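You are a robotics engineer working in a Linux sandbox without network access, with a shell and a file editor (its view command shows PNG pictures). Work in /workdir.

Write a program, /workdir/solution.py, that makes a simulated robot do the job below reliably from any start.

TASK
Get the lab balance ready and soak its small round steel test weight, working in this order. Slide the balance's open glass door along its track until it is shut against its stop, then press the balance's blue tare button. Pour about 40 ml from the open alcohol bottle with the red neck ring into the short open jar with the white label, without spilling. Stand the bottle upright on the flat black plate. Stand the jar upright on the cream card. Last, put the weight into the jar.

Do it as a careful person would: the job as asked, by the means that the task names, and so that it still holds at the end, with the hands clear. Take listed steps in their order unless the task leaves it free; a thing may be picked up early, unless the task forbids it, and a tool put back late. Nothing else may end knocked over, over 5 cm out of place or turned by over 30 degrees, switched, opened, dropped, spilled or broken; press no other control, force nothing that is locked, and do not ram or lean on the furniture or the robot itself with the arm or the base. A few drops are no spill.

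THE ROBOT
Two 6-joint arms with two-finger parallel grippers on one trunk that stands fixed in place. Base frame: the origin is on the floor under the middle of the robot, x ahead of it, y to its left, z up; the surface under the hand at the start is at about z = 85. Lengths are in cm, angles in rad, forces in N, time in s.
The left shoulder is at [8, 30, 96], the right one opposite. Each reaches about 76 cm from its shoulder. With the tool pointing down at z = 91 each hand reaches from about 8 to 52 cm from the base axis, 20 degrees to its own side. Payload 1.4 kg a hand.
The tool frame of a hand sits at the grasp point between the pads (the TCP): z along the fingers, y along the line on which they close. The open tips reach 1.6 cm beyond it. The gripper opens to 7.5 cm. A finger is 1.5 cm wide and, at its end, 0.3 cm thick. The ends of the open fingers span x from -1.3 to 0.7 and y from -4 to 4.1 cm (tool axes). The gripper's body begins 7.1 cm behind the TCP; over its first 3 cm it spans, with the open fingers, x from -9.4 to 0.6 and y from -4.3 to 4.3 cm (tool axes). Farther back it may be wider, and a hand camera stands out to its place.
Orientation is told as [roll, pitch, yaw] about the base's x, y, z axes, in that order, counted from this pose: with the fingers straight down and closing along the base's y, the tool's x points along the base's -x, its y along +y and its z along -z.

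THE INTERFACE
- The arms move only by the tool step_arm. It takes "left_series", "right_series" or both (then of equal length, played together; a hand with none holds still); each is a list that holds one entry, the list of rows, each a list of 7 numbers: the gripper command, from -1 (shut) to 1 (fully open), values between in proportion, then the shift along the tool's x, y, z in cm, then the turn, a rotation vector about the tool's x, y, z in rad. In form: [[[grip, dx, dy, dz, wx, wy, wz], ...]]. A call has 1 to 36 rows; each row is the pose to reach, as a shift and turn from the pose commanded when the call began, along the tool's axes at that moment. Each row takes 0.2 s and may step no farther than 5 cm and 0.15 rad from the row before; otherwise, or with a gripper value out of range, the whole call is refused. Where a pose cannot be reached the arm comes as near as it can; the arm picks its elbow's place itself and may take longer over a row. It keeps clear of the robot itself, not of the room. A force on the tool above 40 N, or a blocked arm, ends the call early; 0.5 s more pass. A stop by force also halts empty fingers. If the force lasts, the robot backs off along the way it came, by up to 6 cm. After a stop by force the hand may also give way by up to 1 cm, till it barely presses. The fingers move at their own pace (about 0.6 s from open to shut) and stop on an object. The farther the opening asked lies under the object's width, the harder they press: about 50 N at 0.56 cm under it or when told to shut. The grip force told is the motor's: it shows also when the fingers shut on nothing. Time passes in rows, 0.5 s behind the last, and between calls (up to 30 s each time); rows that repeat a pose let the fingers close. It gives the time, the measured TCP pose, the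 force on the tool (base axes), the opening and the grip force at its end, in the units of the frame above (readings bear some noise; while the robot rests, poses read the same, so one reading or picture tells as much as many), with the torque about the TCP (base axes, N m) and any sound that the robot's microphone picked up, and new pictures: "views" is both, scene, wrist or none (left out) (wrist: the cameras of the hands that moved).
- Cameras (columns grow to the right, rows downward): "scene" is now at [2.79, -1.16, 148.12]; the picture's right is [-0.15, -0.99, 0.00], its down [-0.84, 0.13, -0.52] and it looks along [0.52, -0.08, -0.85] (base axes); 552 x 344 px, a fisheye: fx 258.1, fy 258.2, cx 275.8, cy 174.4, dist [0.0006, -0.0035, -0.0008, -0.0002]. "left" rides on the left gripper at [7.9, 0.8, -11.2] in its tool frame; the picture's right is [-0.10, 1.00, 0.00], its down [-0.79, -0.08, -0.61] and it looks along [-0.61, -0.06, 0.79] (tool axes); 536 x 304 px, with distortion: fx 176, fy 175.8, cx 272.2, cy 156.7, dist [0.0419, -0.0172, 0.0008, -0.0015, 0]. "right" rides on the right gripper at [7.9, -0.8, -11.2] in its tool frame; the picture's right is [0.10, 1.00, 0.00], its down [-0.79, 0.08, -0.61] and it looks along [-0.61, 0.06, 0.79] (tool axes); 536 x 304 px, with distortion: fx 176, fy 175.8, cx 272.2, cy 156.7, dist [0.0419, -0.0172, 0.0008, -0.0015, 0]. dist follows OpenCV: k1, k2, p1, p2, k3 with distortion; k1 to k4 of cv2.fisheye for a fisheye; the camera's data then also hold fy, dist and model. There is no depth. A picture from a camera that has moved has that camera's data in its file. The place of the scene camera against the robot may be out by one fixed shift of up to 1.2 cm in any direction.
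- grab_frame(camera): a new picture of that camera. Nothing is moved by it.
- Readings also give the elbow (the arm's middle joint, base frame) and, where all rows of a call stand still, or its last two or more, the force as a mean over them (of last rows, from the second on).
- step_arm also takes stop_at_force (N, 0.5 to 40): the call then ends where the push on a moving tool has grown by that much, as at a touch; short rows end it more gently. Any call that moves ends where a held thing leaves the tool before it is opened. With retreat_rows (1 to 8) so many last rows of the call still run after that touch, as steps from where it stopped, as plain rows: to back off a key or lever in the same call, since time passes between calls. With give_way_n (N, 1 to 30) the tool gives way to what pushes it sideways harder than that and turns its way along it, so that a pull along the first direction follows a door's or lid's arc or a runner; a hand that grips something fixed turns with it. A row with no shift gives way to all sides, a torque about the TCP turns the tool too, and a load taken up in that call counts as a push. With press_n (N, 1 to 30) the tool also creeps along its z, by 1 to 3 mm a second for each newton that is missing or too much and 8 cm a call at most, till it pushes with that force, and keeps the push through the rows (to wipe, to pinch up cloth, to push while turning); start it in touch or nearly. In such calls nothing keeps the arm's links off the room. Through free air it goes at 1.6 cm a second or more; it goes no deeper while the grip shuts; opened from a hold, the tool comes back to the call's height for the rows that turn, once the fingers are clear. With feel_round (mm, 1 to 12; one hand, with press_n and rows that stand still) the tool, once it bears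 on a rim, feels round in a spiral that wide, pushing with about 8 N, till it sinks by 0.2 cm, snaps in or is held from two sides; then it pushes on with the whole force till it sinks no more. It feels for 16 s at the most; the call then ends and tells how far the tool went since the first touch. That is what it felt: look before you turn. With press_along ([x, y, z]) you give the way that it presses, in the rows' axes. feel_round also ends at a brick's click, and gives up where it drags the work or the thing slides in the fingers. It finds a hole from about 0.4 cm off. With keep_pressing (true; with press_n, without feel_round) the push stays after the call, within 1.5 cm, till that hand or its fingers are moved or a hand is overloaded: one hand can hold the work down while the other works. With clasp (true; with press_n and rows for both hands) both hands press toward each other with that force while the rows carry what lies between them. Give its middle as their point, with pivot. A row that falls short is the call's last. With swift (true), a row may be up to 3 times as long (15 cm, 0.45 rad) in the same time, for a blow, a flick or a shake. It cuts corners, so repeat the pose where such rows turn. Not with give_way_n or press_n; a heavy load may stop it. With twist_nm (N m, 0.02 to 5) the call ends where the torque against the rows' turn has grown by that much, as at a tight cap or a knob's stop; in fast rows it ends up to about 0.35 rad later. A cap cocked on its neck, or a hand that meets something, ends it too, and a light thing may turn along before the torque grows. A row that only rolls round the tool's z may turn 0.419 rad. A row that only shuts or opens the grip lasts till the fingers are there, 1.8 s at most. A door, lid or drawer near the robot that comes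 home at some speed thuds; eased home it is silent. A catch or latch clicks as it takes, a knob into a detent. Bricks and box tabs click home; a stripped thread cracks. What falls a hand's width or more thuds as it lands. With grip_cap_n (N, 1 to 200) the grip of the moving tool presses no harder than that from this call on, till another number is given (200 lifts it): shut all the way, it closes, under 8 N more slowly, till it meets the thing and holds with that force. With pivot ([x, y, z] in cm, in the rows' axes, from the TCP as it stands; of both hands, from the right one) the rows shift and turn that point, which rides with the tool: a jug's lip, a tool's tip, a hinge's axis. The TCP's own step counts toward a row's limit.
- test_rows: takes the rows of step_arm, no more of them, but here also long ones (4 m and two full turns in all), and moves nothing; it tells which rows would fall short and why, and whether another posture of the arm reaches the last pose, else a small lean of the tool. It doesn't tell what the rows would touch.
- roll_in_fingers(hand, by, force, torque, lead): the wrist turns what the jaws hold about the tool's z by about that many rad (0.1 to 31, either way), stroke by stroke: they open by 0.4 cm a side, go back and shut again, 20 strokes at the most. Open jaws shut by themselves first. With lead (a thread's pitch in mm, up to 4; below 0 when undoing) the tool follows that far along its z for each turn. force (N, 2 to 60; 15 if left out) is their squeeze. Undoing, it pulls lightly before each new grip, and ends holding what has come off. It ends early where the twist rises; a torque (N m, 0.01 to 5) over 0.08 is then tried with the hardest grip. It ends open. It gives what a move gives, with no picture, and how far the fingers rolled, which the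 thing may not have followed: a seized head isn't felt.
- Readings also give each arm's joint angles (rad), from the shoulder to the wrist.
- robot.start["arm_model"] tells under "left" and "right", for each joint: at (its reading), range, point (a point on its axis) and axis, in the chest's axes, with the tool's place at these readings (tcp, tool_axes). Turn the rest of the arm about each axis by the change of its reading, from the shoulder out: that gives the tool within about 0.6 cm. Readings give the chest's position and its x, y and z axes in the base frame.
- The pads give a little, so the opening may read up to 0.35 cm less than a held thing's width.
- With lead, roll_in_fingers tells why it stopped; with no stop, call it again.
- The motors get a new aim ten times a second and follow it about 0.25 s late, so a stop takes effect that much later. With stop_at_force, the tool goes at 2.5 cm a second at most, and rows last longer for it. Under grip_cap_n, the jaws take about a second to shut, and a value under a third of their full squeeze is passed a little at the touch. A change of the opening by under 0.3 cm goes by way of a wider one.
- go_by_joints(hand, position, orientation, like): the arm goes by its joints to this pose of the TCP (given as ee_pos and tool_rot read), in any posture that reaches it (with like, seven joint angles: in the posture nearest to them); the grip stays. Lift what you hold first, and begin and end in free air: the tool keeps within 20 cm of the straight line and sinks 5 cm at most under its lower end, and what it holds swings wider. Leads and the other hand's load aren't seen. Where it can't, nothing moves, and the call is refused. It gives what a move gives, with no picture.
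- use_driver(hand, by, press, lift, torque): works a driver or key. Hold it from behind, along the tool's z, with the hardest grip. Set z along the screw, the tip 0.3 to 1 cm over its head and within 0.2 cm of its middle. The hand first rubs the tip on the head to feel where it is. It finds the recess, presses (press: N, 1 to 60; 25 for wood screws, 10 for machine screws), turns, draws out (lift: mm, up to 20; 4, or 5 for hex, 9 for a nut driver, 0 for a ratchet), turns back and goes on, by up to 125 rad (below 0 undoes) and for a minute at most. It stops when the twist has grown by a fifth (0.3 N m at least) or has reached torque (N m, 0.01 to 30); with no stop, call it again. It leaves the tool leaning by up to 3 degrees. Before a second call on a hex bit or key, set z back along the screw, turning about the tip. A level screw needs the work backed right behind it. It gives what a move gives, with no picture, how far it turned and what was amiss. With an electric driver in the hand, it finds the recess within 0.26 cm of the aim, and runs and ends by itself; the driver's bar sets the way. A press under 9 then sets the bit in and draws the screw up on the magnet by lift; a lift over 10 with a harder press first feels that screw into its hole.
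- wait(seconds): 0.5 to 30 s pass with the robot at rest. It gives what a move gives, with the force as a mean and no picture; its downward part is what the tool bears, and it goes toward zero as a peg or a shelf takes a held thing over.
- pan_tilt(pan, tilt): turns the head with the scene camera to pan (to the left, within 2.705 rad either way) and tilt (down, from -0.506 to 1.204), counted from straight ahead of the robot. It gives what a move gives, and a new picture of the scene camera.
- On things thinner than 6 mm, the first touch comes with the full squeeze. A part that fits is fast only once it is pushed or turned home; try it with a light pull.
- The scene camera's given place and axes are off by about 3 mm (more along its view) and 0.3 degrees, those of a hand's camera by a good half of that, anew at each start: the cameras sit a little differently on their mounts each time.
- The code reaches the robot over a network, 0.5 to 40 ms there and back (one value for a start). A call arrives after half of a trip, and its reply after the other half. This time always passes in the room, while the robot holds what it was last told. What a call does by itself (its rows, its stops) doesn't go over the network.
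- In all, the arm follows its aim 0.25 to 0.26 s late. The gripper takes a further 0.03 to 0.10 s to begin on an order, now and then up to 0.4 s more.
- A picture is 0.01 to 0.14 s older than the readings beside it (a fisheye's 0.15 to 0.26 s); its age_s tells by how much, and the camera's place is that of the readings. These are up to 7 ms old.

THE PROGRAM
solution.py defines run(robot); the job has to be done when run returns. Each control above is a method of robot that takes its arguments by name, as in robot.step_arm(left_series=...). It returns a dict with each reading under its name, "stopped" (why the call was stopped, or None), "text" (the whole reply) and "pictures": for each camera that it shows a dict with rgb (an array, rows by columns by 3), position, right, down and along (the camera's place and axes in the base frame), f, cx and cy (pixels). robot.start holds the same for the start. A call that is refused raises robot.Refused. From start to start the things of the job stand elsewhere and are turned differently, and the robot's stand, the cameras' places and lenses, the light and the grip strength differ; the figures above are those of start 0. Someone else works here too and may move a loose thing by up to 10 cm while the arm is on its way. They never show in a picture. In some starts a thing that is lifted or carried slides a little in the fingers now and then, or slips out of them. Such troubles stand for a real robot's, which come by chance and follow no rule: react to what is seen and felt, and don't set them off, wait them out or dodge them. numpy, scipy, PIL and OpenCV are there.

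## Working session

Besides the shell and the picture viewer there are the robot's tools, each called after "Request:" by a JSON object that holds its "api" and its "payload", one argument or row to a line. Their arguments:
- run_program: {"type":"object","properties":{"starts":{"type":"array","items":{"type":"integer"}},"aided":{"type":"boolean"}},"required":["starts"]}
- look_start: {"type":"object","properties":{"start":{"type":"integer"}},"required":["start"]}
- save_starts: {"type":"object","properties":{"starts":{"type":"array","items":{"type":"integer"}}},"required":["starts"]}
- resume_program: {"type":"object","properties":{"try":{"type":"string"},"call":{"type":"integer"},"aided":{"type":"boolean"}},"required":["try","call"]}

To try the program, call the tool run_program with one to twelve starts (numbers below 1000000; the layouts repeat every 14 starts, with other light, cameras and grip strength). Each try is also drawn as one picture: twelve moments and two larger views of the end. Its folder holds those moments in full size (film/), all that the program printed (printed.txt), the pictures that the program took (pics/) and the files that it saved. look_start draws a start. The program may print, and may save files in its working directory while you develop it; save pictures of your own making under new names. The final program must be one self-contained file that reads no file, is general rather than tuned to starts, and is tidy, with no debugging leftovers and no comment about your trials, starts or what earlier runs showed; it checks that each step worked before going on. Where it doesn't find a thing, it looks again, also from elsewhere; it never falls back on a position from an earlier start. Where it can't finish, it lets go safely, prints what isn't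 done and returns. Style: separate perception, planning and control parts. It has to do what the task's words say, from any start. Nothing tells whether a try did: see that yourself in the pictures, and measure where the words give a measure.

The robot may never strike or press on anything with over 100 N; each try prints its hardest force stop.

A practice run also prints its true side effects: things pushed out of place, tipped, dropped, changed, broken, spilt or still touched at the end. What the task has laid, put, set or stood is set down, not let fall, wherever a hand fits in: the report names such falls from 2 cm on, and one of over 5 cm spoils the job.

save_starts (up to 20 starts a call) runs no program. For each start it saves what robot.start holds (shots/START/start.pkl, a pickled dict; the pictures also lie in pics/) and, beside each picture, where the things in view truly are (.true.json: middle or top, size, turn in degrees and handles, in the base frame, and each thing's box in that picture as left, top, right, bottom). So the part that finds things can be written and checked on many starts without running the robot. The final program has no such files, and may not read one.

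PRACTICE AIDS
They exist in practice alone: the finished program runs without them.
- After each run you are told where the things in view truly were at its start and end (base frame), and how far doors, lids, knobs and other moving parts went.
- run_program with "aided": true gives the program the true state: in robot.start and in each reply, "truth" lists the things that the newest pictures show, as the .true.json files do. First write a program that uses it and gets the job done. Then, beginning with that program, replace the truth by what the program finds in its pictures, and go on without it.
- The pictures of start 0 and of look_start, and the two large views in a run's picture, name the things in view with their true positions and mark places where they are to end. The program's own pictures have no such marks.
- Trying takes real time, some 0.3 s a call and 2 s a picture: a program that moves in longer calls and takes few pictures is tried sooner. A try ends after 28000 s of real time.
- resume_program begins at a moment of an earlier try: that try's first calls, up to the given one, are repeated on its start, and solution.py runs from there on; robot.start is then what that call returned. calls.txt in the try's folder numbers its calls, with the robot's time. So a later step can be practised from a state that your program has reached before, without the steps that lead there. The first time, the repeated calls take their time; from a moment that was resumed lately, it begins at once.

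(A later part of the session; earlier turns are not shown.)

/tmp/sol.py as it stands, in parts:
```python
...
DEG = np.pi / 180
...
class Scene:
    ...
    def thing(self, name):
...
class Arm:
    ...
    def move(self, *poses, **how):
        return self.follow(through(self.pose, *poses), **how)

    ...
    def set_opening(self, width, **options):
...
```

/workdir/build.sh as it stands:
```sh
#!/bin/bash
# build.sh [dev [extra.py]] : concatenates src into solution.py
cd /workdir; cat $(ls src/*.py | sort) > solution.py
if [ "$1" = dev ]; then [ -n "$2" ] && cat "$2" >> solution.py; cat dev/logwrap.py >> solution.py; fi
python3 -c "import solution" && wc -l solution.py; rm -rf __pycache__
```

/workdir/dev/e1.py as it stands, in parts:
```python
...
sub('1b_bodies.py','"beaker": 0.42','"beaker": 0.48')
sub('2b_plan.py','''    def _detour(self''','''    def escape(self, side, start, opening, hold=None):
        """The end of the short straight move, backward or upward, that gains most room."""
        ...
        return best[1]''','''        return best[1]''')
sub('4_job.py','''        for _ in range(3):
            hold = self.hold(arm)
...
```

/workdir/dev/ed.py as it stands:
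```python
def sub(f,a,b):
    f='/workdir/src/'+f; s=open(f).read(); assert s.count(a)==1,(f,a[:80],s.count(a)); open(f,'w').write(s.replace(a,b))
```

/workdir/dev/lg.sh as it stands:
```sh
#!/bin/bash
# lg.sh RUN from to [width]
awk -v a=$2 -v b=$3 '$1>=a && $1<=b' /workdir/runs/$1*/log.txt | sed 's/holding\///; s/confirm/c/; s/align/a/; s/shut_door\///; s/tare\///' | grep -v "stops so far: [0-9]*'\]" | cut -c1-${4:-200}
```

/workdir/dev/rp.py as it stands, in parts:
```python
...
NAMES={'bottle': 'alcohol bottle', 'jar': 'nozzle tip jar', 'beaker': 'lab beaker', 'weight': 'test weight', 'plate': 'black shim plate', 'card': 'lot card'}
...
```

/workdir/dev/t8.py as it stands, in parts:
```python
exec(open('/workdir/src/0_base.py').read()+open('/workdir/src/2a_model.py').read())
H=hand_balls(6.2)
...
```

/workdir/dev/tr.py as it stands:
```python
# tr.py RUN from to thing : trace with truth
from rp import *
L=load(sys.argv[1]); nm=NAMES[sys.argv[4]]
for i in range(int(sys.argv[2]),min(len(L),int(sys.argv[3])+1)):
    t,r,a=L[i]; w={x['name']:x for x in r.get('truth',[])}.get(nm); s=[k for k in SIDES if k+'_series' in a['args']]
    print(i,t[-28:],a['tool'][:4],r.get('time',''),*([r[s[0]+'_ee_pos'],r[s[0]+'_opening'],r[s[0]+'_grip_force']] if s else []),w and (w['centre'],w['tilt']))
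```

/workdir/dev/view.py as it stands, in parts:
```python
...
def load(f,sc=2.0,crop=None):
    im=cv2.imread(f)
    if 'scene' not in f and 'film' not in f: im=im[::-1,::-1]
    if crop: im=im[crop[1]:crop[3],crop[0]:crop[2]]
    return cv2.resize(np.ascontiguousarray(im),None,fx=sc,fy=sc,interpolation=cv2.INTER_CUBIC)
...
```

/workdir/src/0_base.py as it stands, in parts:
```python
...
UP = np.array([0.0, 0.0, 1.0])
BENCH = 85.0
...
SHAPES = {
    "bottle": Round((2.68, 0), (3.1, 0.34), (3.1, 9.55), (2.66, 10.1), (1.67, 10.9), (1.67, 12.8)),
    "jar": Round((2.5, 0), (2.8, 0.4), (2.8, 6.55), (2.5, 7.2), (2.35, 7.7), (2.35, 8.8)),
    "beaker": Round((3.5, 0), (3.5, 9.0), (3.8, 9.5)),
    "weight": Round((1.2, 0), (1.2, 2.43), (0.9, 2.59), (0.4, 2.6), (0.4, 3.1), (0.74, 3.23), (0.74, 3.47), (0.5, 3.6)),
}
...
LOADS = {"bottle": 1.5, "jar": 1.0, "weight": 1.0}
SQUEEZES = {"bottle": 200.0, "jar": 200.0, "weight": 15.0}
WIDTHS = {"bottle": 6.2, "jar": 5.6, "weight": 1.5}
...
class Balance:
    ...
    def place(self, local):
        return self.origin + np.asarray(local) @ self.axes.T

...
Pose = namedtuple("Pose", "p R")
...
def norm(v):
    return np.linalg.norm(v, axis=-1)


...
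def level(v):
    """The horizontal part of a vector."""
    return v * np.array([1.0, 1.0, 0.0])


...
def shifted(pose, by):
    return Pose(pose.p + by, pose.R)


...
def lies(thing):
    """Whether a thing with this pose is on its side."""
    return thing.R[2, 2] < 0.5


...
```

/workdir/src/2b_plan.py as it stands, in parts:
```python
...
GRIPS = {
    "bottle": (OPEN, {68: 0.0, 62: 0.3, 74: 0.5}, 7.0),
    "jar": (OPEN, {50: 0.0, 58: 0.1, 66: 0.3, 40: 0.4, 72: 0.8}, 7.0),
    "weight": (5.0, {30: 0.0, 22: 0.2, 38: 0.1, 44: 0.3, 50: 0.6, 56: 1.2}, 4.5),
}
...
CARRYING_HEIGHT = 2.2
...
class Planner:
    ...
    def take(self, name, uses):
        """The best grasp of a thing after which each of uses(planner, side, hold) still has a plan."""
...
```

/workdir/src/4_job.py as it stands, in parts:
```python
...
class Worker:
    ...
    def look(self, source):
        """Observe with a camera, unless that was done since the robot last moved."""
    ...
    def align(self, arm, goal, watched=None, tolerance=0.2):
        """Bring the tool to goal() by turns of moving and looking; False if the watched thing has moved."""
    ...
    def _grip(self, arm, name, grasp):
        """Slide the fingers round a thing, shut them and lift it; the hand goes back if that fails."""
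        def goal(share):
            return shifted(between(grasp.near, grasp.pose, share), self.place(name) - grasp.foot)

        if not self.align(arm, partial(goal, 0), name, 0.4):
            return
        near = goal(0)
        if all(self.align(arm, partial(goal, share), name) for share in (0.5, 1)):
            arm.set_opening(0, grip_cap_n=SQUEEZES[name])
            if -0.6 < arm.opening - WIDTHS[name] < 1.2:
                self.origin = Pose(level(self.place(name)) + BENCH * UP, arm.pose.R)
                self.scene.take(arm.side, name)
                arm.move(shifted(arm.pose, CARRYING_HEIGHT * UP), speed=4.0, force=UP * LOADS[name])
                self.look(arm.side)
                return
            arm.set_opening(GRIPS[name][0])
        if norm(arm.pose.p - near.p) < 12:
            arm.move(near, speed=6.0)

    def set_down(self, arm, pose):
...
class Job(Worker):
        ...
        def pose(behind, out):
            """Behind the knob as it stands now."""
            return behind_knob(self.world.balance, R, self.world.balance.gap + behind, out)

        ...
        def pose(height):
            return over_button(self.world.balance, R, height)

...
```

```bash
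cd /workdir/dev; python - <<'E'
from ed import sub
sub('0_base.py','''SQUEEZES = {"bottle": 200.0, "jar": 200.0, "weight": 15.0}''','''SQUEEZES = {"bottle": 30.0, "jar": 20.0, "weight": 15.0}''')
sub('2b_plan.py','''{50: 0.0, 58: 0.1, 66: 0.3, 40: 0.4, 72: 0.8}''','''{50: 0.0, 58: 0.1, 61: 0.3, 40: 0.4, 66: 1.2}''')
sub('4_job.py','''        if all(self.align(arm, partial(goal, share), name) for share in (0.5, 1)):
            arm.set_opening(0, grip_cap_n=SQUEEZES[name])
            if -0.6 < arm.opening - WIDTHS[name] < 1.2:
                self.origin = Pose(level(self.place(name)) + BENCH * UP, arm.pose.R)
                self.scene.take(arm.side, name)
                arm.move(shifted(arm.pose, CARRYING_HEIGHT * UP), speed=4.0, force=UP * LOADS[name])
                self.look(arm.side)
                return
            arm.set_opening(GRIPS[name][0])
        if norm(arm.pose.p - near.p) < 12:
            arm.move(near, speed=6.0)
''','''        if all(self.align(arm, partial(goal, share), name) for share in (0.5, 1)) and self._shut_on(arm, name):
            self.origin = Pose(level(self.place(name)) + BENCH * UP, arm.pose.R)
            self.scene.take(arm.side, name)
            arm.move(shifted(arm.pose, CARRYING_HEIGHT * UP), speed=4.0, force=UP * LOADS[name])
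            self.look(arm.side)
        elif norm(arm.pose.p - near.p) < 12:
            arm.move(near, speed=6.0)

    def _shut_on(self, arm, name):
        """Shut the fingers on a thing; False, with the fingers open again, if they do not stop at its width."""
        toppled = lies(self.scene.thing(name).pose)
        for _ in range(3):
            arm.set_opening(0, grip_cap_n=SQUEEZES[name])
            miss = arm.opening - (2 * SHAPES[name].radius if toppled else WIDTHS[name])
            if -0.8 < miss < 0.45:
                return True
            arm.set_opening(GRIPS[name][0])
            if name != "weight" or toppled or miss < 0:
                break
            # The tips have met the weight's body instead of its head.
            arm.move(shifted(arm.pose, 0.25 * UP), speed=2.0)
        return False
''')
E
cd ..; ./build.sh dev
```

```text
2420 solution.py
```

Request:
{"api": "run_program", "payload": {
  "starts": [25,28,18,26,55,37],
  "aided": true
}}

```text
start 25: the program ran to its end; ended at 393 s after 213 calls; force stops 0; side effects: none; picture: runs/025_start25/film.png
truly, at the start (base frame, cm): lab balance side door middle [75.1, 5.9, 104.2], slid to 10.8 (shut 0.0, open 10.8); alcohol bottle middle [66.1, -10.3, 91.4], turned 131.0 degrees; nozzle tip jar middle [51.0, 25.3, 89.4], turned 151.0 degrees; black shim plate middle [49.0, -12.5, 85.1], turned -36.0 degrees; lot card middle [52.2, 9.5, 85.0], turned 175.0 degrees; test weight middle [50.8, 46.0, 86.8], turned 51.0 degrees; nozzle tip middle [55.0, -32.0, 86.5], turned -90.0 degrees; nozzle tip middle [55.0, -35.0, 86.5], turned -90.0 degrees; nozzle tip middle [55.0, -38.0, 86.5], turned -90.0 degrees; nozzle tip middle [55.0, -41.0, 86.5], turned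 -90.0 degrees; lab beaker middle [61.0, -20.0, 89.7], turned -90.0 degrees; sponge middle [66.0, -36.0, 86.6]; lid middle [80.0, -20.0, 85.8], turned -90.0 degrees; degreaser spray bottle middle [82.0, -42.0, 96.2], turned 110.0 degrees
truly, at the end (base frame, cm): lab balance side door middle [69.7, 15.2, 104.2], slid to 0.0 (shut 0.0, open 10.8); lab balance tare button middle [67.4, 27.6, 91.1], slid to -0.0 (shut 0.0, open 0.2); alcohol bottle middle [49.1, -12.7, 91.7], turned 120.0 degrees; nozzle tip jar middle [52.2, 9.6, 89.4], turned 133.0 degrees; black shim plate middle [49.0, -12.5, 85.1], turned -36.0 degrees; lot card middle [52.2, 9.5, 85.0], turned 175.0 degrees; test weight middle [52.0, 9.5, 87.2], turned 8.0 degrees; nozzle tip middle [55.0, -41.0, 86.5], turned -90.0 degrees; nozzle tip middle [55.0, -38.0, 86.5], turned -90.0 degrees; nozzle tip middle [55.0, -35.0, 86.5], turned -90.0 degrees; nozzle tip middle [55.0, -32.0, 86.5], turned -90.0 degrees
truly, parts that move: lab balance side door slides from 0 (shut) to 108 (open) mm: 108 at the start, -0 to 108 on the way, 0 at the end; lab balance tare button slides from 0 (shut) to 2 (open) mm: -0 at the start, -0 to 2 on the way, -0 at the end; printer power switch turns from 0 (shut) to 90 (open) degrees: 90 at the start, 90 to 90 on the way, 90 at the end; white print button slides from 0 (shut) to 4 (open) mm: -0 at the start, -0 to -0 on the way, -0 at the end; curing box drawer slides from 0 (shut) to 160 (open) mm: 0 at the start, 0 to 0 on the way, 0 at the end; curing time dial turns from 0 (shut) to 180 (open) degrees: 0 at the start, 0 to 0 on the way, 0 at the end
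100   POUR (True, array([51.29, 25.47, 85.  ])) 2.0 -5.87 -50.87 2.8 tilt 81.79
calls 213 pics 80 cpu 108

start 28: the program ran to its end; ended at 399 s after 215 calls; force stops 0; side effects: none; picture: runs/025_start28/film.png
truly, at the start (base frame, cm): lab balance side door middle [70.1, 0.9, 104.2], slid to 10.8 (shut 0.0, open 10.8); alcohol bottle middle [55.9, -15.9, 91.4], turned 14.0 degrees; nozzle tip jar middle [49.6, 17.3, 89.4], turned -38.0 degrees; black shim plate middle [48.3, -8.5, 85.1], turned -114.0 degrees; lot card middle [45.3, 6.9, 85.0], turned -70.0 degrees; test weight middle [43.1, 34.9, 86.8], turned 108.0 degrees; lab beaker middle [56.0, -25.0, 89.7], turned -90.0 degrees; nozzle tip middle [50.0, -46.0, 86.5], turned -90.0 degrees; sponge middle [61.0, -41.0, 86.6]; curing box cord middle [70.8, 44.4, 85.8]; lid middle [75.0, -25.0, 85.8], turned -90.0 degrees; curing box plug middle [75.8, 40.0, 90.2], turned -90.0 degrees; balance pan middle [73.6, 15.2, 94.3], turned -150.0 degrees; lab balance middle [72.3, 17.5, 100.5], turned -150.0 degrees; degreaser spray bottle middle [77.0, -47.0, 96.2], turned 110.0 degrees; pre-inked stamp middle [50.0, 70.0, 88.7], turned -90.0 degrees
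truly, at the end (base frame, cm): lab balance side door middle [64.7, 10.2, 104.2], slid to 0.0 (shut 0.0, open 10.8); lab balance tare button middle [62.4, 22.6, 91.1], slid to -0.0 (shut 0.0, open 0.2); alcohol bottle middle [48.9, -9.1, 91.7], turned 35.0 degrees; nozzle tip jar middle [45.0, 6.8, 89.4], turned -56.0 degrees; black shim plate middle [48.3, -8.5, 85.1], turned -114.0 degrees; lot card middle [45.3, 6.9, 85.0], turned -70.0 degrees; test weight middle [44.4, 6.4, 87.5], turned 80.0 degrees; nozzle tip middle [50.0, -46.0, 86.5], turned -90.0 degrees; nozzle tip middle [50.0, -43.0, 86.5], turned -90.0 degrees; nozzle tip middle [50.0, -40.0, 86.5], turned -90.0 degrees; nozzle tip middle [50.0, -37.0, 86.5], turned -90.0 degrees; pre-inked stamp middle [50.0, 70.0, 88.7], turned -90.0 degrees
truly, parts that move: lab balance side door slides from 0 (shut) to 108 (open) mm: 108 at the start, -0 to 108 on the way, 0 at the end; white print button slides from 0 (shut) to 4 (open) mm: -0 at the start, -0 to -0 on the way, -0 at the end; printer power switch turns from 0 (shut) to 90 (open) degrees: 90 at the start, 90 to 90 on the way, 90 at the end; lab balance tare button slides from 0 (shut) to 2 (open) mm: -0 at the start, -0 to 2 on the way, -0 at the end; purple start button slides from 0 (shut) to 4 (open) mm: -0 at the start, -0 to -0 on the way, -0 at the end; curing box drawer slides from 0 (shut) to 160 (open) mm: 0 at the start, 0 to 0 on the way, 0 at the end
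 57   press False
122   POUR (True, array([49.91, 17.33, 85.  ])) 2.25 -16.06 -61.06 2.3 tilt 81.63
calls 215 pics 83 cpu 116

start 18: the program ran to its end; ended at 357 s after 189 calls; force stops 0; side effects: none; picture: runs/025_start18/film.png
truly, at the start (base frame, cm): lab balance side door middle [75.1, 5.9, 104.2], slid to 10.8 (shut 0.0, open 10.8); alcohol bottle middle [63.8, -10.8, 91.4], turned -30.0 degrees; nozzle tip jar middle [50.5, 32.3, 89.4], turned -52.0 degrees; black shim plate middle [56.5, -4.2, 85.1], turned -155.0 degrees; lot card middle [50.4, 7.2, 85.0], turned 175.0 degrees; nozzle tip middle [55.0, -32.0, 86.5], turned -90.0 degrees; nozzle tip middle [55.0, -35.0, 86.5], turned -90.0 degrees; nozzle tip middle [55.0, -38.0, 86.5], turned -90.0 degrees; lab beaker middle [61.0, -20.0, 89.7], turned -90.0 degrees; sponge middle [66.0, -36.0, 86.6]; lid middle [80.0, -20.0, 85.8], turned -90.0 degrees; degreaser spray bottle middle [82.0, -42.0, 96.2], turned 110.0 degrees
truly, at the end (base frame, cm): lab balance side door middle [69.7, 15.2, 104.2], slid to 0.0 (shut 0.0, open 10.8); lab balance tare button middle [67.4, 27.6, 91.1], slid to -0.0 (shut 0.0, open 0.2); alcohol bottle middle [56.7, -4.3, 91.7], turned -29.0 degrees; nozzle tip jar middle [51.3, 7.9, 89.4], turned -88.0 degrees; black shim plate middle [56.5, -4.2, 85.1], turned -155.0 degrees; lot card middle [50.5, 7.3, 85.0], turned 175.0 degrees; test weight middle [52.0, 8.5, 87.2], turned -143.0 degrees; nozzle tip middle [55.0, -41.0, 86.5], turned -90.0 degrees; nozzle tip middle [55.0, -38.0, 86.5], turned -90.0 degrees; nozzle tip middle [55.0, -35.0, 86.5], turned -90.0 degrees
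truly, parts that move: lab balance side door slides from 0 (shut) to 108 (open) mm: 108 at the start, -0 to 108 on the way, 0 at the end; lab balance tare button slides from 0 (shut) to 2 (open) mm: -0 at the start, -0 to 2 on the way, -0 at the end; white print button slides from 0 (shut) to 4 (open) mm: -0 at the start, -0 to -0 on the way, -0 at the end; printer power switch turns from 0 (shut) to 90 (open) degrees: 90 at the start, 90 to 90 on the way, 90 at the end; curing box drawer slides from 0 (shut) to 160 (open) mm: 0 at the start, 0 to 0 on the way, 0 at the end; purple start button slides from 0 (shut) to 4 (open) mm: -0 at the start, -0 to -0 on the way, -0 at the end
 26 !! shut_door/_push_door:2120 None ['heard: thud']
 97   POUR (True, array([50.47, 32.35, 85.  ])) 2.25 3.02 48.02 2.3 tilt 81.88
calls 189 pics 74 cpu 108

start 26: the program ran to its end; ended at 391 s after 207 calls; force stops 0; side effects: none; picture: runs/025_start26/film.png
truly, at the start (base frame, cm): lab balance side door middle [80.1, -9.1, 104.2], slid to 10.8 (shut 0.0, open 10.8); lab balance tare button middle [72.4, 12.6, 91.1], slid to -0.0 (shut 0.0, open 0.2); alcohol bottle middle [71.2, -21.9, 91.4], turned 10.0 degrees; nozzle tip jar middle [55.4, 14.3, 89.4], turned -89.0 degrees; black shim plate middle [57.9, -22.6, 85.1], turned 172.0 degrees; lot card middle [58.4, -2.8, 85.0], turned -107.0 degrees; test weight middle [61.5, 26.0, 86.8], turned 177.0 degrees; nozzle tip middle [60.0, -47.0, 86.5], turned -90.0 degrees; lab beaker middle [66.0, -35.0, 89.7], turned -90.0 degrees; nozzle tip middle [60.0, -50.0, 86.5], turned -90.0 degrees; nozzle tip middle [60.0, -53.0, 86.5], turned -90.0 degrees; nozzle tip middle [60.0, -56.0, 86.5], turned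 -90.0 degrees; pre-inked stamp middle [60.0, 60.0, 88.7], turned -90.0 degrees; sponge middle [71.0, -51.0, 86.6]; curing box cord middle [80.8, 34.4, 85.8]
truly, at the end (base frame, cm): lab balance side door middle [74.7, 0.2, 104.2], slid to 0.0 (shut 0.0, open 10.8); lab balance tare button middle [72.4, 12.6, 91.1], slid to -0.0 (shut 0.0, open 0.2); alcohol bottle middle [58.2, -22.6, 91.7], turned 14.0 degrees; nozzle tip jar middle [58.4, -2.9, 89.4], turned -103.0 degrees; black shim plate middle [57.9, -22.6, 85.1], turned 172.0 degrees; lot card middle [58.6, -2.8, 85.0], turned -107.0 degrees; test weight middle [58.3, -3.0, 87.2], turned 153.0 degrees
truly, parts that move: lab balance side door slides from 0 (shut) to 108 (open) mm: 108 at the start, -0 to 108 on the way, 0 at the end; lab balance tare button slides from 0 (shut) to 2 (open) mm: -0 at the start, -0 to 2 on the way, -0 at the end; printer power switch turns from 0 (shut) to 90 (open) degrees: 90 at the start, 90 to 90 on the way, 90 at the end; white print button slides from 0 (shut) to 4 (open) mm: -0 at the start, -0 to -0 on the way, -0 at the end; purple start button slides from 0 (shut) to 4 (open) mm: -0 at the start, -0 to -0 on the way, -0 at the end; curing box drawer slides from 0 (shut) to 160 (open) mm: 0 at the start, 0 to 0 on the way, 0 at the end; curing time dial turns from 0 (shut) to 180 (open) degrees: 0 at the start, 0 to 0 on the way, 0 at the end
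111   POUR (True, array([55.62, 14.33, 85.  ])) 1.05 26.72 -38.28 3.3 tilt 81.92
calls 207 pics 80 cpu 105

start 55: the program ran to its end; ended at 337 s after 182 calls; force stops 0; side effects: none; picture: runs/025_start55/film.png
truly, at the start (base frame, cm): lab balance side door middle [57.3, -56.0, 104.2], slid to 10.8 (shut 0.0, open 10.8); alcohol bottle middle [43.6, -53.7, 91.4], turned -134.0 degrees; nozzle tip jar middle [53.8, -30.8, 89.4], turned 108.0 degrees; black shim plate middle [32.3, -49.3, 85.1], turned 0.0 degrees; lot card middle [40.2, -39.8, 85.0], turned 173.0 degrees; test weight middle [63.4, -10.3, 86.8], turned -179.0 degrees; balance pan middle [69.8, -48.3, 94.3], turned 165.0 degrees; lab beaker middle [29.0, -64.3, 89.7], turned -135.0 degrees; lab balance middle [70.5, -45.8, 100.5], turned 165.0 degrees
truly, at the end (base frame, cm): lab balance side door middle [60.1, -45.6, 104.2], slid to 0.0 (shut 0.0, open 10.8); lab balance tare button middle [67.2, -35.2, 91.1], slid to -0.0 (shut 0.0, open 0.2); alcohol bottle middle [32.6, -49.5, 91.7], turned -154.0 degrees; nozzle tip jar middle [40.2, -39.8, 89.4], turned 85.0 degrees; black shim plate middle [32.3, -49.3, 85.1], turned 0.0 degrees; lot card middle [40.2, -39.8, 85.0], turned 173.0 degrees; test weight middle [40.4, -39.7, 87.2], turned 146.0 degrees; lab beaker middle [29.0, -64.3, 89.7], turned -135.0 degrees; nozzle tip middle [16.3, -68.6, 86.5], turned -135.0 degrees; nozzle tip middle [14.1, -70.7, 86.5], turned -135.0 degrees; nozzle tip middle [12.0, -72.8, 86.5], turned -135.0 degrees; nozzle tip middle [9.9, -75.0, 86.5], turned -135.0 degrees; sponge middle [21.2, -79.2, 86.6]; lid middle [42.4, -77.8, 85.8], turned -135.0 degrees;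 degreaser spray bottle middle [28.3, -94.8, 96.2], turned 65.0 degrees
truly, parts that move: lab balance side door slides from 0 (shut) to 108 (open) mm: 108 at the start, -0 to 108 on the way, 0 at the end; white print button slides from 0 (shut) to 4 (open) mm: -0 at the start, -0 to -0 on the way, -0 at the end; printer power switch turns from 0 (shut) to 90 (open) degrees: 90 at the start, 90 to 90 on the way, 90 at the end; lab balance tare button slides from 0 (shut) to 2 (open) mm: -0 at the start, -0 to 2 on the way, -0 at the end; curing box drawer slides from 0 (shut) to 160 (open) mm: 0 at the start, 0 to 0 on the way, 0 at the end
 26 !! shut_door/_push_door:2120 None ['heard: thud']
 89   POUR (True, array([ 53.94, -30.65,  85.  ])) 2.25 -0.85 44.15 2.3 tilt 81.57
calls 182 pics 72 cpu 102

start 37: the program ran to its end; ended at 369 s after 193 calls; force stops 0; side effects: none; picture: runs/025_start37/film.png
truly, at the start (base frame, cm): lab balance side door middle [70.1, 0.9, 104.2], slid to 10.8 (shut 0.0, open 10.8); alcohol bottle middle [60.2, -9.1, 91.4], turned -13.0 degrees; nozzle tip jar middle [50.3, 20.7, 89.4], turned 7.0 degrees; black shim plate middle [58.7, -3.0, 85.1], turned -155.0 degrees; lot card middle [45.7, 9.3, 85.0], turned -4.0 degrees; test weight middle [50.8, 32.0, 86.8], turned -88.0 degrees; nozzle tip middle [50.0, -43.0, 86.5], turned -90.0 degrees; lab beaker middle [56.0, -25.0, 89.7], turned -90.0 degrees; nozzle tip middle [50.0, -46.0, 86.5], turned -90.0 degrees; sponge middle [61.0, -41.0, 86.6]; curing box cord middle [70.8, 44.4, 85.8]; lid middle [75.0, -25.0, 85.8], turned -90.0 degrees; curing box plug middle [75.8, 40.0, 90.2], turned -90.0 degrees; balance pan middle [73.6, 15.2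, 94.3], turned -150.0 degrees; lab balance middle [72.3, 17.5, 100.5], turned -150.0 degrees; degreaser spray bottle middle [77.0, -47.0, 96.2], turned 110.0 degrees
truly, at the end (base frame, cm): lab balance side door middle [64.7, 10.2, 104.2], slid to 0.0 (shut 0.0, open 10.8); lab balance tare button middle [62.4, 22.6, 91.1], slid to -0.0 (shut 0.0, open 0.2); alcohol bottle middle [58.9, -3.2, 91.7], turned -13.0 degrees; nozzle tip jar middle [45.8, 9.3, 89.4], turned -9.0 degrees; black shim plate middle [58.7, -3.0, 85.1], turned -155.0 degrees; lot card middle [45.7, 9.3, 85.0], turned -4.0 degrees; test weight middle [45.9, 9.3, 87.2], turned -117.0 degrees; nozzle tip middle [50.0, -46.0, 86.5], turned -90.0 degrees; nozzle tip middle [50.0, -43.0, 86.5], turned -90.0 degrees; nozzle tip middle [50.0, -40.0, 86.5], turned -90.0 degrees; nozzle tip middle [50.0, -37.0, 86.5], turned -90.0 degrees; pre-inked stamp middle [50.0, 70.0, 88.7], turned -90.0 degrees
truly, parts that move: lab balance side door slides from 0 (shut) to 108 (open) mm: 108 at the start, -0 to 108 on the way, 0 at the end; white print button slides from 0 (shut) to 4 (open) mm: -0 at the start, -0 to -0 on the way, -0 at the end; printer power switch turns from 0 (shut) to 90 (open) degrees: 90 at the start, 90 to 90 on the way, 90 at the end; lab balance tare button slides from 0 (shut) to 2 (open) mm: -0 at the start, -0 to 2 on the way, -0 at the end; purple start button slides from 0 (shut) to 4 (open) mm: -0 at the start, -0 to -0 on the way, -0 at the end; curing box drawer slides from 0 (shut) to 160 (open) mm: 0 at the start, 0 to 0 on the way, 0 at the end
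 28 !! shut_door/_push_door:2120 None ['heard: thud']
 98   POUR (True, array([50.66, 20.57, 85.  ])) 2.25 -11.94 -56.94 2.3 tilt 81.44
calls 193 pics 76 cpu 112
```

```bash
cd /workdir/dev; ./lg.sh 025_start28 40 75 150; python tr.py 025_start18 128 189 jar | awk '{k=$(NF-3) $(NF-2) $(NF-1) $NF; if (k!=p) print; p=k}' | cut -c1-130; python tr.py 025_start28 122 160 bottle | awk '{k=$(NF-3) $(NF-2) $(NF-1) $NF; if (k!=p) print; p=k}' | cut -c1-130
```

```text
 41 _press_button:2151/a L fin+95 bal+69 but+92 kno+73 | d 0.05 0.0 |  button -0.0
 41   a True [-0.    0.06 -0.07] [-0.    0.3   0.19]
 45 _press_button:2152/a L fin+98 bal+71 but+96 kno?44 | d 0.06 0.0 |  button -0.0
 45   a True [ 0.01  0.1  -0.18] [-0.23  0.04  0.09]
 48 _press_button:2154/a L bal+69 but+97 | d 0.16 0.0 |  button -0.0
 52 _press_button:2154/a L bal+72 but+95 | d 0.06 0.0 |  button -0.0
 56 _press_button:2154/a L bal+75 but+94 | d 0.02 0.0 |  button -0.0
 56   a False [-0.21 -0.1  -0.46] [ 0.03  0.79 -0.18]
 57   press False
 57   BUTTON left 4.92 -7.44 30.0 -18.75
 60 _press_button:2151/a L fin+94 bal+72 but+97 kno+69 | d 0.13 0.0 |  button -0.0
 60   a True [-0.01 -0.14 -0.23] [0.08 0.16 0.01]
 64 _press_button:2152/a L fin+94 bal+70 but+96 kno+51 | d 0.18 0.1 |  button -0.0
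 64   a True [ 0.12  0.11 -0.06] [ 0.12  0.19 -0.1 ]
 67 _press_button:2154/a L bal+68 but+95 | d 0.05 0.0 |  button -0.0
 67   a True [ 0.02  0.02 -0.03] [ 0.21  0.01 -0.1 ]
 68 !! _press_button:2156 None ['heard: click']
 71   press True
 72 pour/c S car+87 pla+91 jar+73 wei+89 bot+62 bal+93 bea+72 but+88 kno+75 | car[ 0.3 -0. ] pla[ 0.3 -0.1] bot[ 0.3 -0.1] jar[0.4 0. ] wei[0.3 0.1]
 72   TAKE bottle left 4.38 head -66.51 lean 68.0
128 220/holding/_grip:2016/align step 253.2 [50.77, 32.36, 90.07] 7.44 0.2 ([50.5, 32.3, 89.4], 0)
131 tand:2220/holding/_grip:2019 step 258.5 [50.86, 32.45, 92.12] 5.5 18.6 ([50.6, 32.3, 91.4], 0)
133 stand:2229/travel step 262.4 [52.45, 24.0, 92.73] 5.5 19.0 ([52.1, 24.4, 92.0], 0)
135 stand:2229/travel step 266.4 [52.12, 13.91, 92.77] 5.5 19.1 ([51.9, 14.5, 92.0], 0)
137 stand:2229/travel step 270.1 [50.55, 6.33, 92.53] 5.5 18.8 ([50.3, 7.1, 91.6], 0)
139 and:2230/set_down:2042/align step 273.4 [50.68, 6.46, 91.34] 5.5 19.5 ([50.4, 7.1, 90.5], 0)
140 and:2230/set_down:2042/align step 274.8 [50.59, 6.31, 91.35] 5.5 18.7 ([50.4, 7.1, 90.4], 0)
141 and:2230/set_down:2042/align step 276.2 [50.46, 6.6, 90.95] 5.5 19.2 ([50.2, 7.2, 90.0], 0)
143 stand:2230/set_down:2044 step 279.6 [50.55, 6.62, 90.29] 5.5 18.5 ([50.3, 7.2, 89.5], 0)
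145 stand:2230/set_down:2049 step 282.7 [50.56, 6.61, 90.3] 5.5 19.0 ([50.3, 7.2, 89.4], 0)
185 oak/_dip:2271/_let_go_in_jar step 346.8 [50.31, 6.65, 94.51] 1.94 0.1 ([51.3, 7.9, 89.8], 12)
186 oak/_dip:2271/_let_go_in_jar step 349.2 [50.52, 6.6, 94.59] 0.0 25.8 ([51.3, 7.9, 89.4], 0)
122 pour/_pour_out:2205 grab  ([46.2, 23.6, 96.5], 81)
123 pour/_tip step 241.5 [45.57, 25.5, 95.98] 5.9 27.7 ([45.3, 25.6, 93.7], 1)
125 stand:2229/travel step 248.4 [35.31, 2.71, 95.79] 5.94 27.1 ([35.0, 3.6, 93.3], 1)
128 stand:2229/travel step 253.5 [43.19, -4.42, 96.24] 5.94 27.8 ([43.0, -3.5, 93.7], 2)
131 stand:2229/travel step 258.1 [48.7, -9.38, 96.09] 5.94 27.0 ([48.5, -8.5, 93.5], 2)
132 stand:2229/align step 259.6 [48.52, -9.49, 96.08] 5.94 27.4 ([48.4, -8.4, 93.4], 1)
134 stand:2229/align/confirm grab  ([48.4, -8.4, 93.5], 1)
135 and:2230/set_down:2042/align step 263.8 [48.49, -9.73, 94.97] 5.94 27.6 ([48.4, -8.7, 92.4], 2)
136 and:2230/set_down:2042/align step 265.1 [48.57, -9.53, 94.71] 5.94 27.2 ([48.3, -8.7, 92.1], 2)
138 stand:2230/set_down:2044 step 268.9 [48.75, -9.59, 94.25] 5.94 26.9 ([48.5, -8.8, 91.8], 3)
140 stand:2230/set_down:2044 step 272.0 [48.92, -9.61, 94.24] 5.94 27.1 ([48.7, -8.9, 91.8], 3)
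142 stand:2230/set_down:2044 step 275.5 [49.09, -9.92, 94.09] 5.94 27.2 ([48.9, -9.1, 91.7], 0)
144 stand:2230/set_down:2049 step 278.1 [49.11, -9.95, 94.2] 5.94 27.7 ([49.0, -9.1, 91.7], 0)
145 stand:2230/set_down:2050 step 279.6 [49.14, -9.91, 94.19] 7.53 0.0 ([48.9, -9.1, 91.7], 0)
```

```bash
cd /workdir/dev; ./lg.sh 025_start18 168 189 190;  python tr.py 025_start18 176 187 weight; python V.py 025_start18 4 2.5 weight 178 180 182 184
```

```text
169 soak/_dip:2259/travel/c L wei+84 car+94 jar+61 bot+80 pla?85 bal?92 | d 0.07 0.0 | tilt 0.7 z 2.25 true 1 err [-0.04 -0.07 -0.05] | car[-0.1 -0. ] bot[-0.2 -0.1] jar[-0.1 -0.2]
171 soak/_dip:2259/travel/c L wei+84 car+98 jar+60 bot+69 pla+96 bal+86 bea+67 | d 0.04 0.0 | tilt 0.3 z 2.20 true 0 err [-0.02 -0.03 -0.1 ] | car[-0.1 -0. ] pla[-0.1 -0.1] bot[-0.2 -0.1] ja
173 soak/_dip:2259/c L wei+83 jar+61 car+98 pla+96 bal+83 bea+83 kno+79 | d 0.04 0.0 | tilt 0.5 z 2.17 true 1 err [-0.08 -0.12 -0.13] | car[-0.1 -0. ] pla[-0.1 -0.1] jar[-0.1 -0.1]
175 soak/_dip:2264/a/c L wei+75 jar+62 car+99 bot+83 pla+93 bal+90 bea+67 but+97 kno+73 | d 0.09 0.1 | tilt 0.4 z 10.33 true 1 err [-0.05 -0.08 -0.07] | car[-0.1 -0. ] pla[-0.1 -0.1] bot[-0.
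175   a True [ 0.12 -0.06 -0.01] [ 0.25 -0.16 -0.13]
178 soak/_dip:2264/a/c L wei+85 jar+66 car+96 bot+76 pla+92 bal+90 bea+71 but+96 kno+75 | d 0.07 0.0 | tilt 0.1 z 8.75 true 1 err [-0.02 -0.1  -0.05] | car[-0.1 -0. ] pla[-0.1 -0.1] bot[-0.2
178   a True [-0.02 -0.09 -0.12] [0.03 0.39 0.08]
181 soak/_dip:2264/a/c L wei+78 jar+64 car+98 bot+83 pla+93 bal+86 bea+68 kno+83 | d 0.06 0.0 | tilt 0.4 z 6.48 true 1 err [-0.03 -0.09 -0.12] | car[-0.1 -0. ] pla[-0.1 -0.1] bot[-0.2 -0.1] 
181   a True [ 0.05 -0.07 -0.04] [-0.09 -0.13  0.07]
184 soak/_dip:2264/a/c L jar+59 car+98 bot+84 pla+93 bal+89 bea+71 kno+75 | d 0.03 0.0 | tilt 0.6 z 4.43 true 1 err [-0.01 -0.11 -0.07] | car[-0.1 -0.1] pla[-0.1 -0.1] bot[-0.2 -0.1] jar[-0.
184   a True [ 0.07 -0.09 -0.03] [-0.13 -0.28 -0.27]
189 review/c S jar+47 car+78 bot+58 pla+90 bal+93 bea+70 but+92 kno+74 | car[-0.2 -0.1] pla[-0.1 -0.1] bot[-0.2 -0.1] jar[-1.1 -0.8]
176 soak/_dip:2264/align step 334.7 [50.29, 6.77, 98.75] 1.45 13.9 ([50.3, 7.0, 95.5], 1)
177 soak/_dip:2264/align step 336.1 [50.2, 6.74, 98.88] 1.45 12.9 ([50.2, 7.1, 95.6], 1)
178 soak/_dip:2264/align/confirm grab  ([50.2, 7.1, 95.6], 1)
179 soak/_dip:2264/align step 338.6 [50.34, 6.71, 96.85] 1.45 13.1 ([50.4, 7.1, 93.6], 1)
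180 soak/_dip:2264/align step 339.9 [50.26, 6.74, 96.62] 1.45 13.3 ([50.3, 7.1, 93.4], 1)
181 soak/_dip:2264/align/confirm grab  ([50.3, 7.1, 93.4], 1)
182 soak/_dip:2264/align step 342.8 [50.22, 6.75, 94.8] 1.45 13.3 ([50.2, 7.1, 91.6], 0)
183 soak/_dip:2264/align step 344.2 [50.27, 6.66, 94.52] 1.45 13.4 ([50.3, 7.1, 91.3], 1)
184 soak/_dip:2264/align/confirm grab  ([50.3, 7.1, 91.3], 1)
185 oak/_dip:2271/_let_go_in_jar step 346.8 [50.31, 6.65, 94.51] 1.94 0.1 ([52.6, 9.0, 87.9], 12)
186 oak/_dip:2271/_let_go_in_jar step 349.2 [50.52, 6.6, 94.59] 0.0 25.8 ([52.0, 8.5, 87.2], 0)
187 soak/_dip:2273 step 352.0 [50.86, 6.69, 100.77] 0.0 25.7 ([52.0, 8.5, 87.2], 0)Traceback (most recent call last):
  File "/workdir/dev/V.py", line 22, in <module>
    grid([draw(L,abs(int(i)),sc,sys.argv[4],marks=int(i)>0) for i in sys.argv[5:]],int(sys.argv[2]))
          ~~~~^^^^^^^^^^^^^^^^^^^^^^^^^^^^^^^^^^^^^^^^^^^^^
  File "/workdir/dev/V.py", line 12, in draw
    t,r,a=L[i]; k,p=list(r['pictures'].items())[0]; v=View(p); im=big(v,sc); e=r.get('est')
                    ~~~~~~~~~~~~~~~~~~~~~~~~~~~^^^
IndexError: list index out of range
```

View /tmp/v.png

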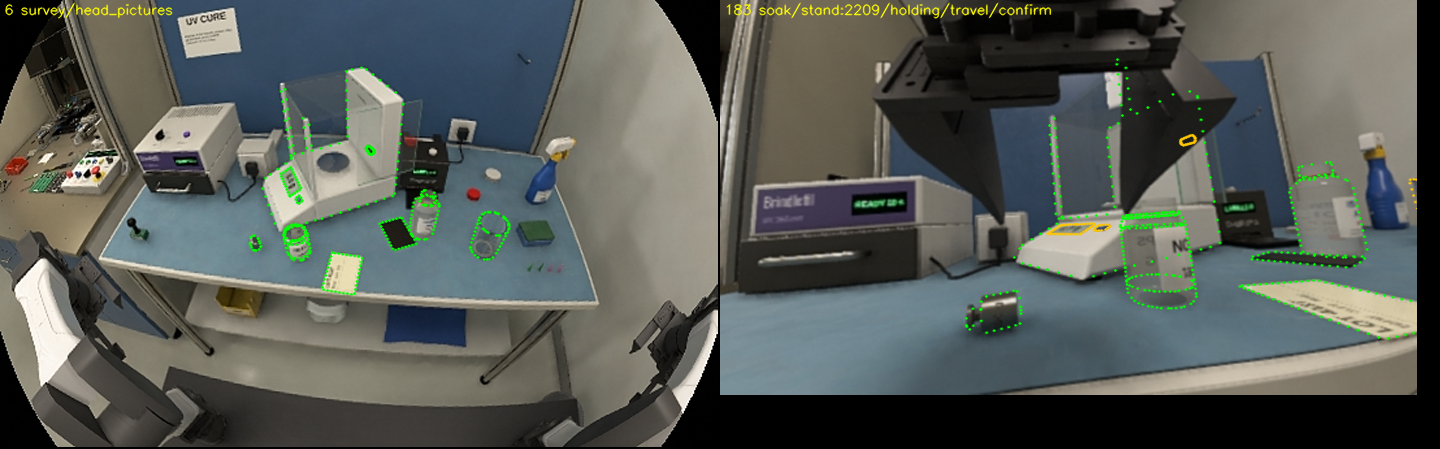

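```bash
cd /workdir/dev; export MALLOC_TRIM_THRESHOLD_=1000000000 MALLOC_MMAP_THRESHOLD_=1000000000; cat > s3.py <<'E'
# what the weight's release does to the jar
from rp import *
import os
for d in sorted(glob.glob('/workdir/runs/*')):
    run=os.path.basename(d)
    if run<(sys.argv[1] if sys.argv[1:] else '013') or not os.path.exists(d+'/log.pkl'): continue
    L=pickle.load(open(d+'/log.pkl','rb')); I=[i for i,(t,r,a) in enumerate(L) if '_let_go' in t]
    if not I or not L[I[0]][1].get('truth'): continue
    T=lambda i,n:{t['name']:t for t in L[i][1].get('truth',[])}.get(NAMES[n],{'centre':[np.nan]*3,'tilt':-1})
    c=lambda i,n:np.array(T(i,n)['centre']); a,b=I[0]-1,I[-1]+1; e=L[a][1].get('est'); s=e['held'][0]; R=e['tools'][s][1]
    print(run.ljust(12),'lean %2d z %.1f'%(np.arccos(-R[2,2])/DEG,c(a,'weight')[2]-86.8),'off',(c(a,'weight')-c(a,'jar'))[:2].round(1),'wt',T(a,'weight')['tilt'],'| jar',T(I[0],'jar')['tilt'],(c(b,'jar')-c(a,'jar'))[:2].round(1),'weight',(c(b,'weight')-c(b,'jar')).round(1),T(b,'weight')['tilt'],'dt %.1f'%(L[I[0]][1]['time']-L[a-1][1].get('time',0)))
E
python s3.py 019
```

```text
020_start1   lean 30 z 4.5 off [0.1 0. ] wt 0 | jar 0 [0. 0.] weight [ 0.   0.  -2.2] 0 dt 2.2
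020_start11  lean 29 z 4.9 off [0.1 0.1] wt 0 | jar 0 [0.1 0.1] weight [ 0.  -0.1 -2.2] 0 dt 2.1
020_start12  lean 51 z 5.2 off [ 0.1 -0.1] wt 1 | jar 0 [0. 0.] weight [ 0.1 -0.1 -2.2] 0 dt 2.5
020_start14  lean 30 z 4.7 off [0.2 0. ] wt 0 | jar 0 [0. 0.] weight [ 0.2  0.  -2.2] 0 dt 2.1
020_start4   lean 28 z 4.6 off [ 0.  -0.1] wt 1 | jar 0 [ 0.  -0.1] weight [-0.1  0.1 -2.2] 0 dt 2.2
021_start15  lean 30 z 4.4 off [-0.2  0.1] wt 0 | jar 0 [-0.2  0.2] weight [-0.5  0.2 -2.2] 0 dt 2.2
021_start16  lean 37 z 4.8 off [ 0.2 -0.3] wt 1 | jar 0 [0. 0.] weight [-0.1  0.  -2.2] 0 dt 2.3
021_start17  lean 30 z 4.5 off [ 0.  -0.1] wt 0 | jar 0 [0. 0.] weight [ 0.   0.  -2.2] 0 dt 2.1
021_start19  lean 38 z 4.4 off [-0.1  0.1] wt 3 | jar 0 [ 0.2 -0.1] weight [-0.8  0.8 -2.2] 0 dt 2.1
021_start20  lean 30 z 4.6 off [0. 0.] wt 0 | jar 0 [-0.2  0.2] weight [-0.1  0.2 -2.2] 0 dt 2.1
021_start21  lean 49 z 5.0 off [ 0.3 -0.1] wt 1 | jar 0 [0.1 0. ] weight [ 0.2 -0.1 -2.2] 0 dt 2.3
021_start22  lean 30 z 4.6 off [ 0.1 -0.1] wt 0 | jar 0 [ 0.  -0.1] weight [ 0.2  0.  -2.2] 0 dt 2.5
021_start23  lean 30 z 4.7 off [0.1 0. ] wt 0 | jar 0 [0. 0.] weight [ 0.1  0.  -2.2] 0 dt 2.6
021_start41  lean 30 z 4.6 off [-0.1  0. ] wt 1 | jar 0 [0. 0.] weight [-0.1  0.1 -2.2] 0 dt 2.5
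024_start17  lean 30 z 4.5 off [0. 0.] wt 0 | jar 0 [ 0.  -0.1] weight [-0.1  0.2 -2.2] 0 dt 2.2
025_start18  lean 30 z 4.5 off [ 0.  -0.1] wt 1 | jar 12 [1.  0.7] weight [ 0.7  0.6 -2.2] 0 dt 2.6
025_start25  lean 30 z 4.6 off [-0.2 -0.1] wt 1 | jar 0 [0. 0.] weight [-0.2 -0.1 -2.2] 0 dt 2.6
025_start26  lean 49 z 4.9 off [ 0.1 -0.1] wt 0 | jar 0 [0.2 0. ] weight [-0.1 -0.1 -2.2] 0 dt 2.6
025_start28  lean 29 z 4.7 off [ 0.3 -0.1] wt 0 | jar 1 [-0.2 -0.1] weight [-0.6 -0.4 -1.9] 41 dt 2.7
025_start37  lean 30 z 4.7 off [-0.1  0.1] wt 0 | jar 0 [-0.1  0.1] weight [ 0.1  0.  -2.2] 0 dt 2.3
025_start55  lean 37 z 5.1 off [0.1 0. ] wt 0 | jar 0 [0. 0.] weight [ 0.2  0.1 -2.2] 0 dt 2.5
```

```bash
cd /workdir/dev; ./lg.sh 025_start28 84 146 135 | grep -v " a True" | awk '{ $0=$0; sub(/ (L|R) .*\| d/, " d"); print }' | cut -c1-120 | head -0; grep "true" ../runs/025_start28/log.txt | sed -E 's/ [LR] ([a-z]+.[0-9]+).*\| tilt/ \1 tilt/; s/\| car.*//' | awk '$1<146' | cut -c1-130; for s in 25 28 18 26 55 37; do echo $s $(grep -c "set_down:2045\|set_down:2044" ../runs/025_start$s/log.txt) $(grep "_pour_out" ../runs/025_start$s/log.txt | grep -o "tilt [0-9.]* z [0-9.]* true [0-9.]*" | tail -1); done
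```

```text
100 pour/holding/_grip:2020 bot+81 tilt 0.6 z 1.94 true 1 err [0.29 0.04 0.24] | 
103 pour/travel/confirm bot+74 tilt 0.5 z 2.20 true 0 err [0.24 0.09 0.2 ] | pla[ 0.2 -0.1] jar[0.4 0.1]
105 pour/travel/confirm bot+79 tilt 0.3 z 2.26 true 0 err [0.14 0.09 0.16] 
106 pour/travel/confirm S car+87 pla+91 jar+73 bal+93 bea+71 but+96 kno+69 | tilt 0.3 z 2.26 true 0 err [0.13 0.09 0.16] 
109 pour/_pour_out:2197/align/confirm bot+71 tilt 0.8 z 2.42 true 1 err [0.19 0.04 0.12] 
111 pour/_pour_out:2197/align/confirm bot+77 tilt 34.8 z 6.07 true 35 err [0.22 0.1  0.22] 
113 pour/_pour_out:2197/align/confirm bot+81 tilt 54.7 z 7.73 true 54 err [0.24 0.04 0.22] 
115 pour/_pour_out:2197/align/confirm bot+81 tilt 70.8 z 8.90 true 71 err [ 0.28 -0.    0.2 ] 
116 pour/_pour_out:2197/align/confirm S car+87 pla+91 jar?78 bal+94 bea+71 kno!26 | tilt 70.8 z 8.90 true 71 err [ 0.28 -0.    0.2
118 pour/_pour_out:2202 bot+76 tilt 78.6 z 9.99 true 78 err [0.22 0.01 0.16] 
120 pour/_pour_out:2202 bot+76 tilt 81.6 z 10.75 true 81 err [0.23 0.03 0.18] 
122 pour/_pour_out:2205 bot+76 tilt 81.6 z 10.74 true 81 err [0.24 0.02 0.17] 
124 stand:2217/confirm S car+87 pla+91 jar+71 bal+93 bea+73 but+96 kno+69 | tilt 0.7 z 2.53 true 1 err [0.07 0.16 0.23] 
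126 stand:2229/travel/confirm bot+71 tilt 0.5 z 2.10 true 1 err [0.27 0.06 0.2 ] 
127 stand:2229/travel/confirm S car+96 pla+91 jar+66 wei+83 bal+93 bea+71 but+96 kno+69 | tilt 0.5 z 2.10 true 1 err [0.27 0.06 0.
129 stand:2229/travel/confirm bot+69 tilt 0.2 z 2.58 true 2 err [0.24 0.07 0.28] | 
130 stand:2229/travel/confirm S pla+91 jar+71 wei?19 bal+92 bea+71 but+96 kno+70 | tilt 0.2 z 2.58 true 2 err [0.24 0.07 0.28] | p
133 stand:2229/align/confirm bot+75 tilt 0.5 z 2.34 true 1 err [ 0.18 -0.05  0.34] | 
134 stand:2229/align/confirm S pla+91 jar+60 bal+90 bea+72 but+96 kno+69 | tilt 0.5 z 2.34 true 1 err [ 0.18 -0.05  0.24] | pla[ 0
137 stand:2230/set_down:2042/align bot+70 tilt 0.2 z 1.01 true 2 err [0.18 0.11 0.31] | pla[ 0.3 -0. ]
139 stand:2230/set_down:2045 bot+79 tilt 0.9 z 0.62 true 3 err [0.15 0.1  0.22] | pla[ 0.3 -0. ]
141 stand:2230/set_down:2045 bot+72 tilt 1.6 z 0.63 true 3 err [0.1  0.13 0.23] | pla[ 0.3 -0. ]
143 stand:2230/set_down:2045 bot+79 tilt 0.2 z 0.37 true 0 err [0.05 0.14 0.07] | pla[ 0.3 -0.1]
25 2 tilt 81.8 z 11.28 true 81
28 4 tilt 81.6 z 10.74 true 81
18 2 tilt 81.9 z 10.81 true 82
26 2 tilt 81.9 z 11.87 true 82
55 2 tilt 81.6 z 10.72 true 81
37 2 tilt 81.4 z 10.67 true 81
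```

Request:
{"api": "look_start", "payload": {
  "start": 38
}}

```text
start 38: the simulator could not run this start; take another
```

```bash
cd /workdir/dev; export MALLOC_TRIM_THRESHOLD_=1000000000 MALLOC_MMAP_THRESHOLD_=1000000000; cat > s4.py <<'E'
# anomalies in runs: things flagged unseen, failed aligns, finds
import sys,glob,re,collections
for d in sorted(glob.glob('/workdir/runs/'+sys.argv[1]+'*')):
    try: T=open(d+'/log.txt').read().split('\n')
    except OSError: continue
    c=collections.Counter(m for l in T for m in re.findall(r' ([a-z]{3})!\d+',l))
    print(d.split('/')[-1],dict(c),'alignF',[l.split()[0] for l in T if 'align False' in l],'find',[' '.join(l.split()[i][:5] for i in (0,2,3,4)) for l in T if ' find ' in l and int(l.split()[0])>9],'takes',sum('TAKE' in l for l in T),[l.split()[0] for l in T if '!!' in l and 'heard' not in l])
E
python s4.py 021; python s4.py 025
```

```text
021_start15 {'jar': 1, 'bal': 1} alignF [] find ['88 jar scene False', '116 plate scene False', '119 plate scene False'] takes 3 []
021_start16 {'bal': 1, 'bea': 2} alignF [] find ['150 weigh scene False'] takes 3 []
021_start17 {'bal': 1, 'kno': 1, 'bea': 4, 'wei': 2} alignF [] find ['93 jar scene False', '110 weigh scene False', '122 weigh scene False', '122 card scene False'] takes 3 []
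021_start19 {} alignF [] find ['147 weigh scene False', '151 weigh scene False'] takes 3 []
021_start20 {'jar': 2} alignF [] find ['50 jar scene True', '105 plate scene False'] takes 3 []
021_start21 {'bal': 2, 'bea': 2} alignF [] find ['102 jar scene False', '115 plate scene False', '167 weigh scene False', '171 weigh scene False'] takes 3 []
021_start22 {'bea': 3, 'wei': 3} alignF [] find ['111 weigh scene False', '114 weigh scene False', '125 weigh scene False', '125 card scene False', '152 weigh scene False'] takes 3 []
021_start23 {'bal': 2, 'kno': 1, 'bea': 1} alignF [] find ['95 jar scene False', '123 jar scene False', '123 jar scene False', '152 weigh scene False'] takes 3 []
021_start27 {'bal': 1, 'bea': 1, 'wei': 10} alignF [] find ['41 beake scene True', '82 plate scene False', '145 weigh scene False', '145 weigh scene False', '146 weigh scene False', '146 weigh scene False', '147 weigh scene False', '147 weigh scene False', '148 weigh scene False', '148 weigh scene False', '151 weigh right False', '153 weigh right False', '155 weigh right False', '157 weigh right False', '159 weigh right False', '161 weigh right False', '172 weigh left False', '174 weigh left False', '176 weigh left False', '178 weigh left False', '180 weigh left False', '182 weigh left False'] takes 3 []
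021_start41 {'bea': 2, 'wei': 2} alignF ['132'] find ['41 beake scene True', '82 plate scene False', '85 plate scene False', '88 plate scene False', '132 weigh scene True', '134 weigh right True'] takes 4 []
025_start18 {'bea': 1} alignF [] find ['73 jar scene False', '87 jar scene False', '117 card scene False', '149 weigh scene False'] takes 3 []
025_start25 {'bea': 1, 'jar': 1, 'wei': 2} alignF [] find ['115 jar scene False', '128 weigh scene False', '128 card scene False', '159 weigh scene False', '161 weigh scene True'] takes 3 []
025_start26 {'bal': 1, 'wei': 2} alignF [] find ['116 plate scene False', '119 plate scene False', '165 weigh scene False'] takes 3 []
025_start28 {'kno': 1} alignF ['56'] find ['116 jar scene False', '148 card scene False', '174 weigh scene False', '178 weigh scene False'] takes 3 []
025_start37 {'bal': 1, 'bea': 1, 'kno': 2} alignF [] find ['88 jar scene False', '92 jar scene False', '120 jar scene False', '120 jar scene False', '151 weigh scene False'] takes 3 []
025_start55 {'jar': 1} alignF [] find ['47 beake scene True', '91 plate scene False', '94 plate scene False', '97 plate scene False'] takes 3 []
```

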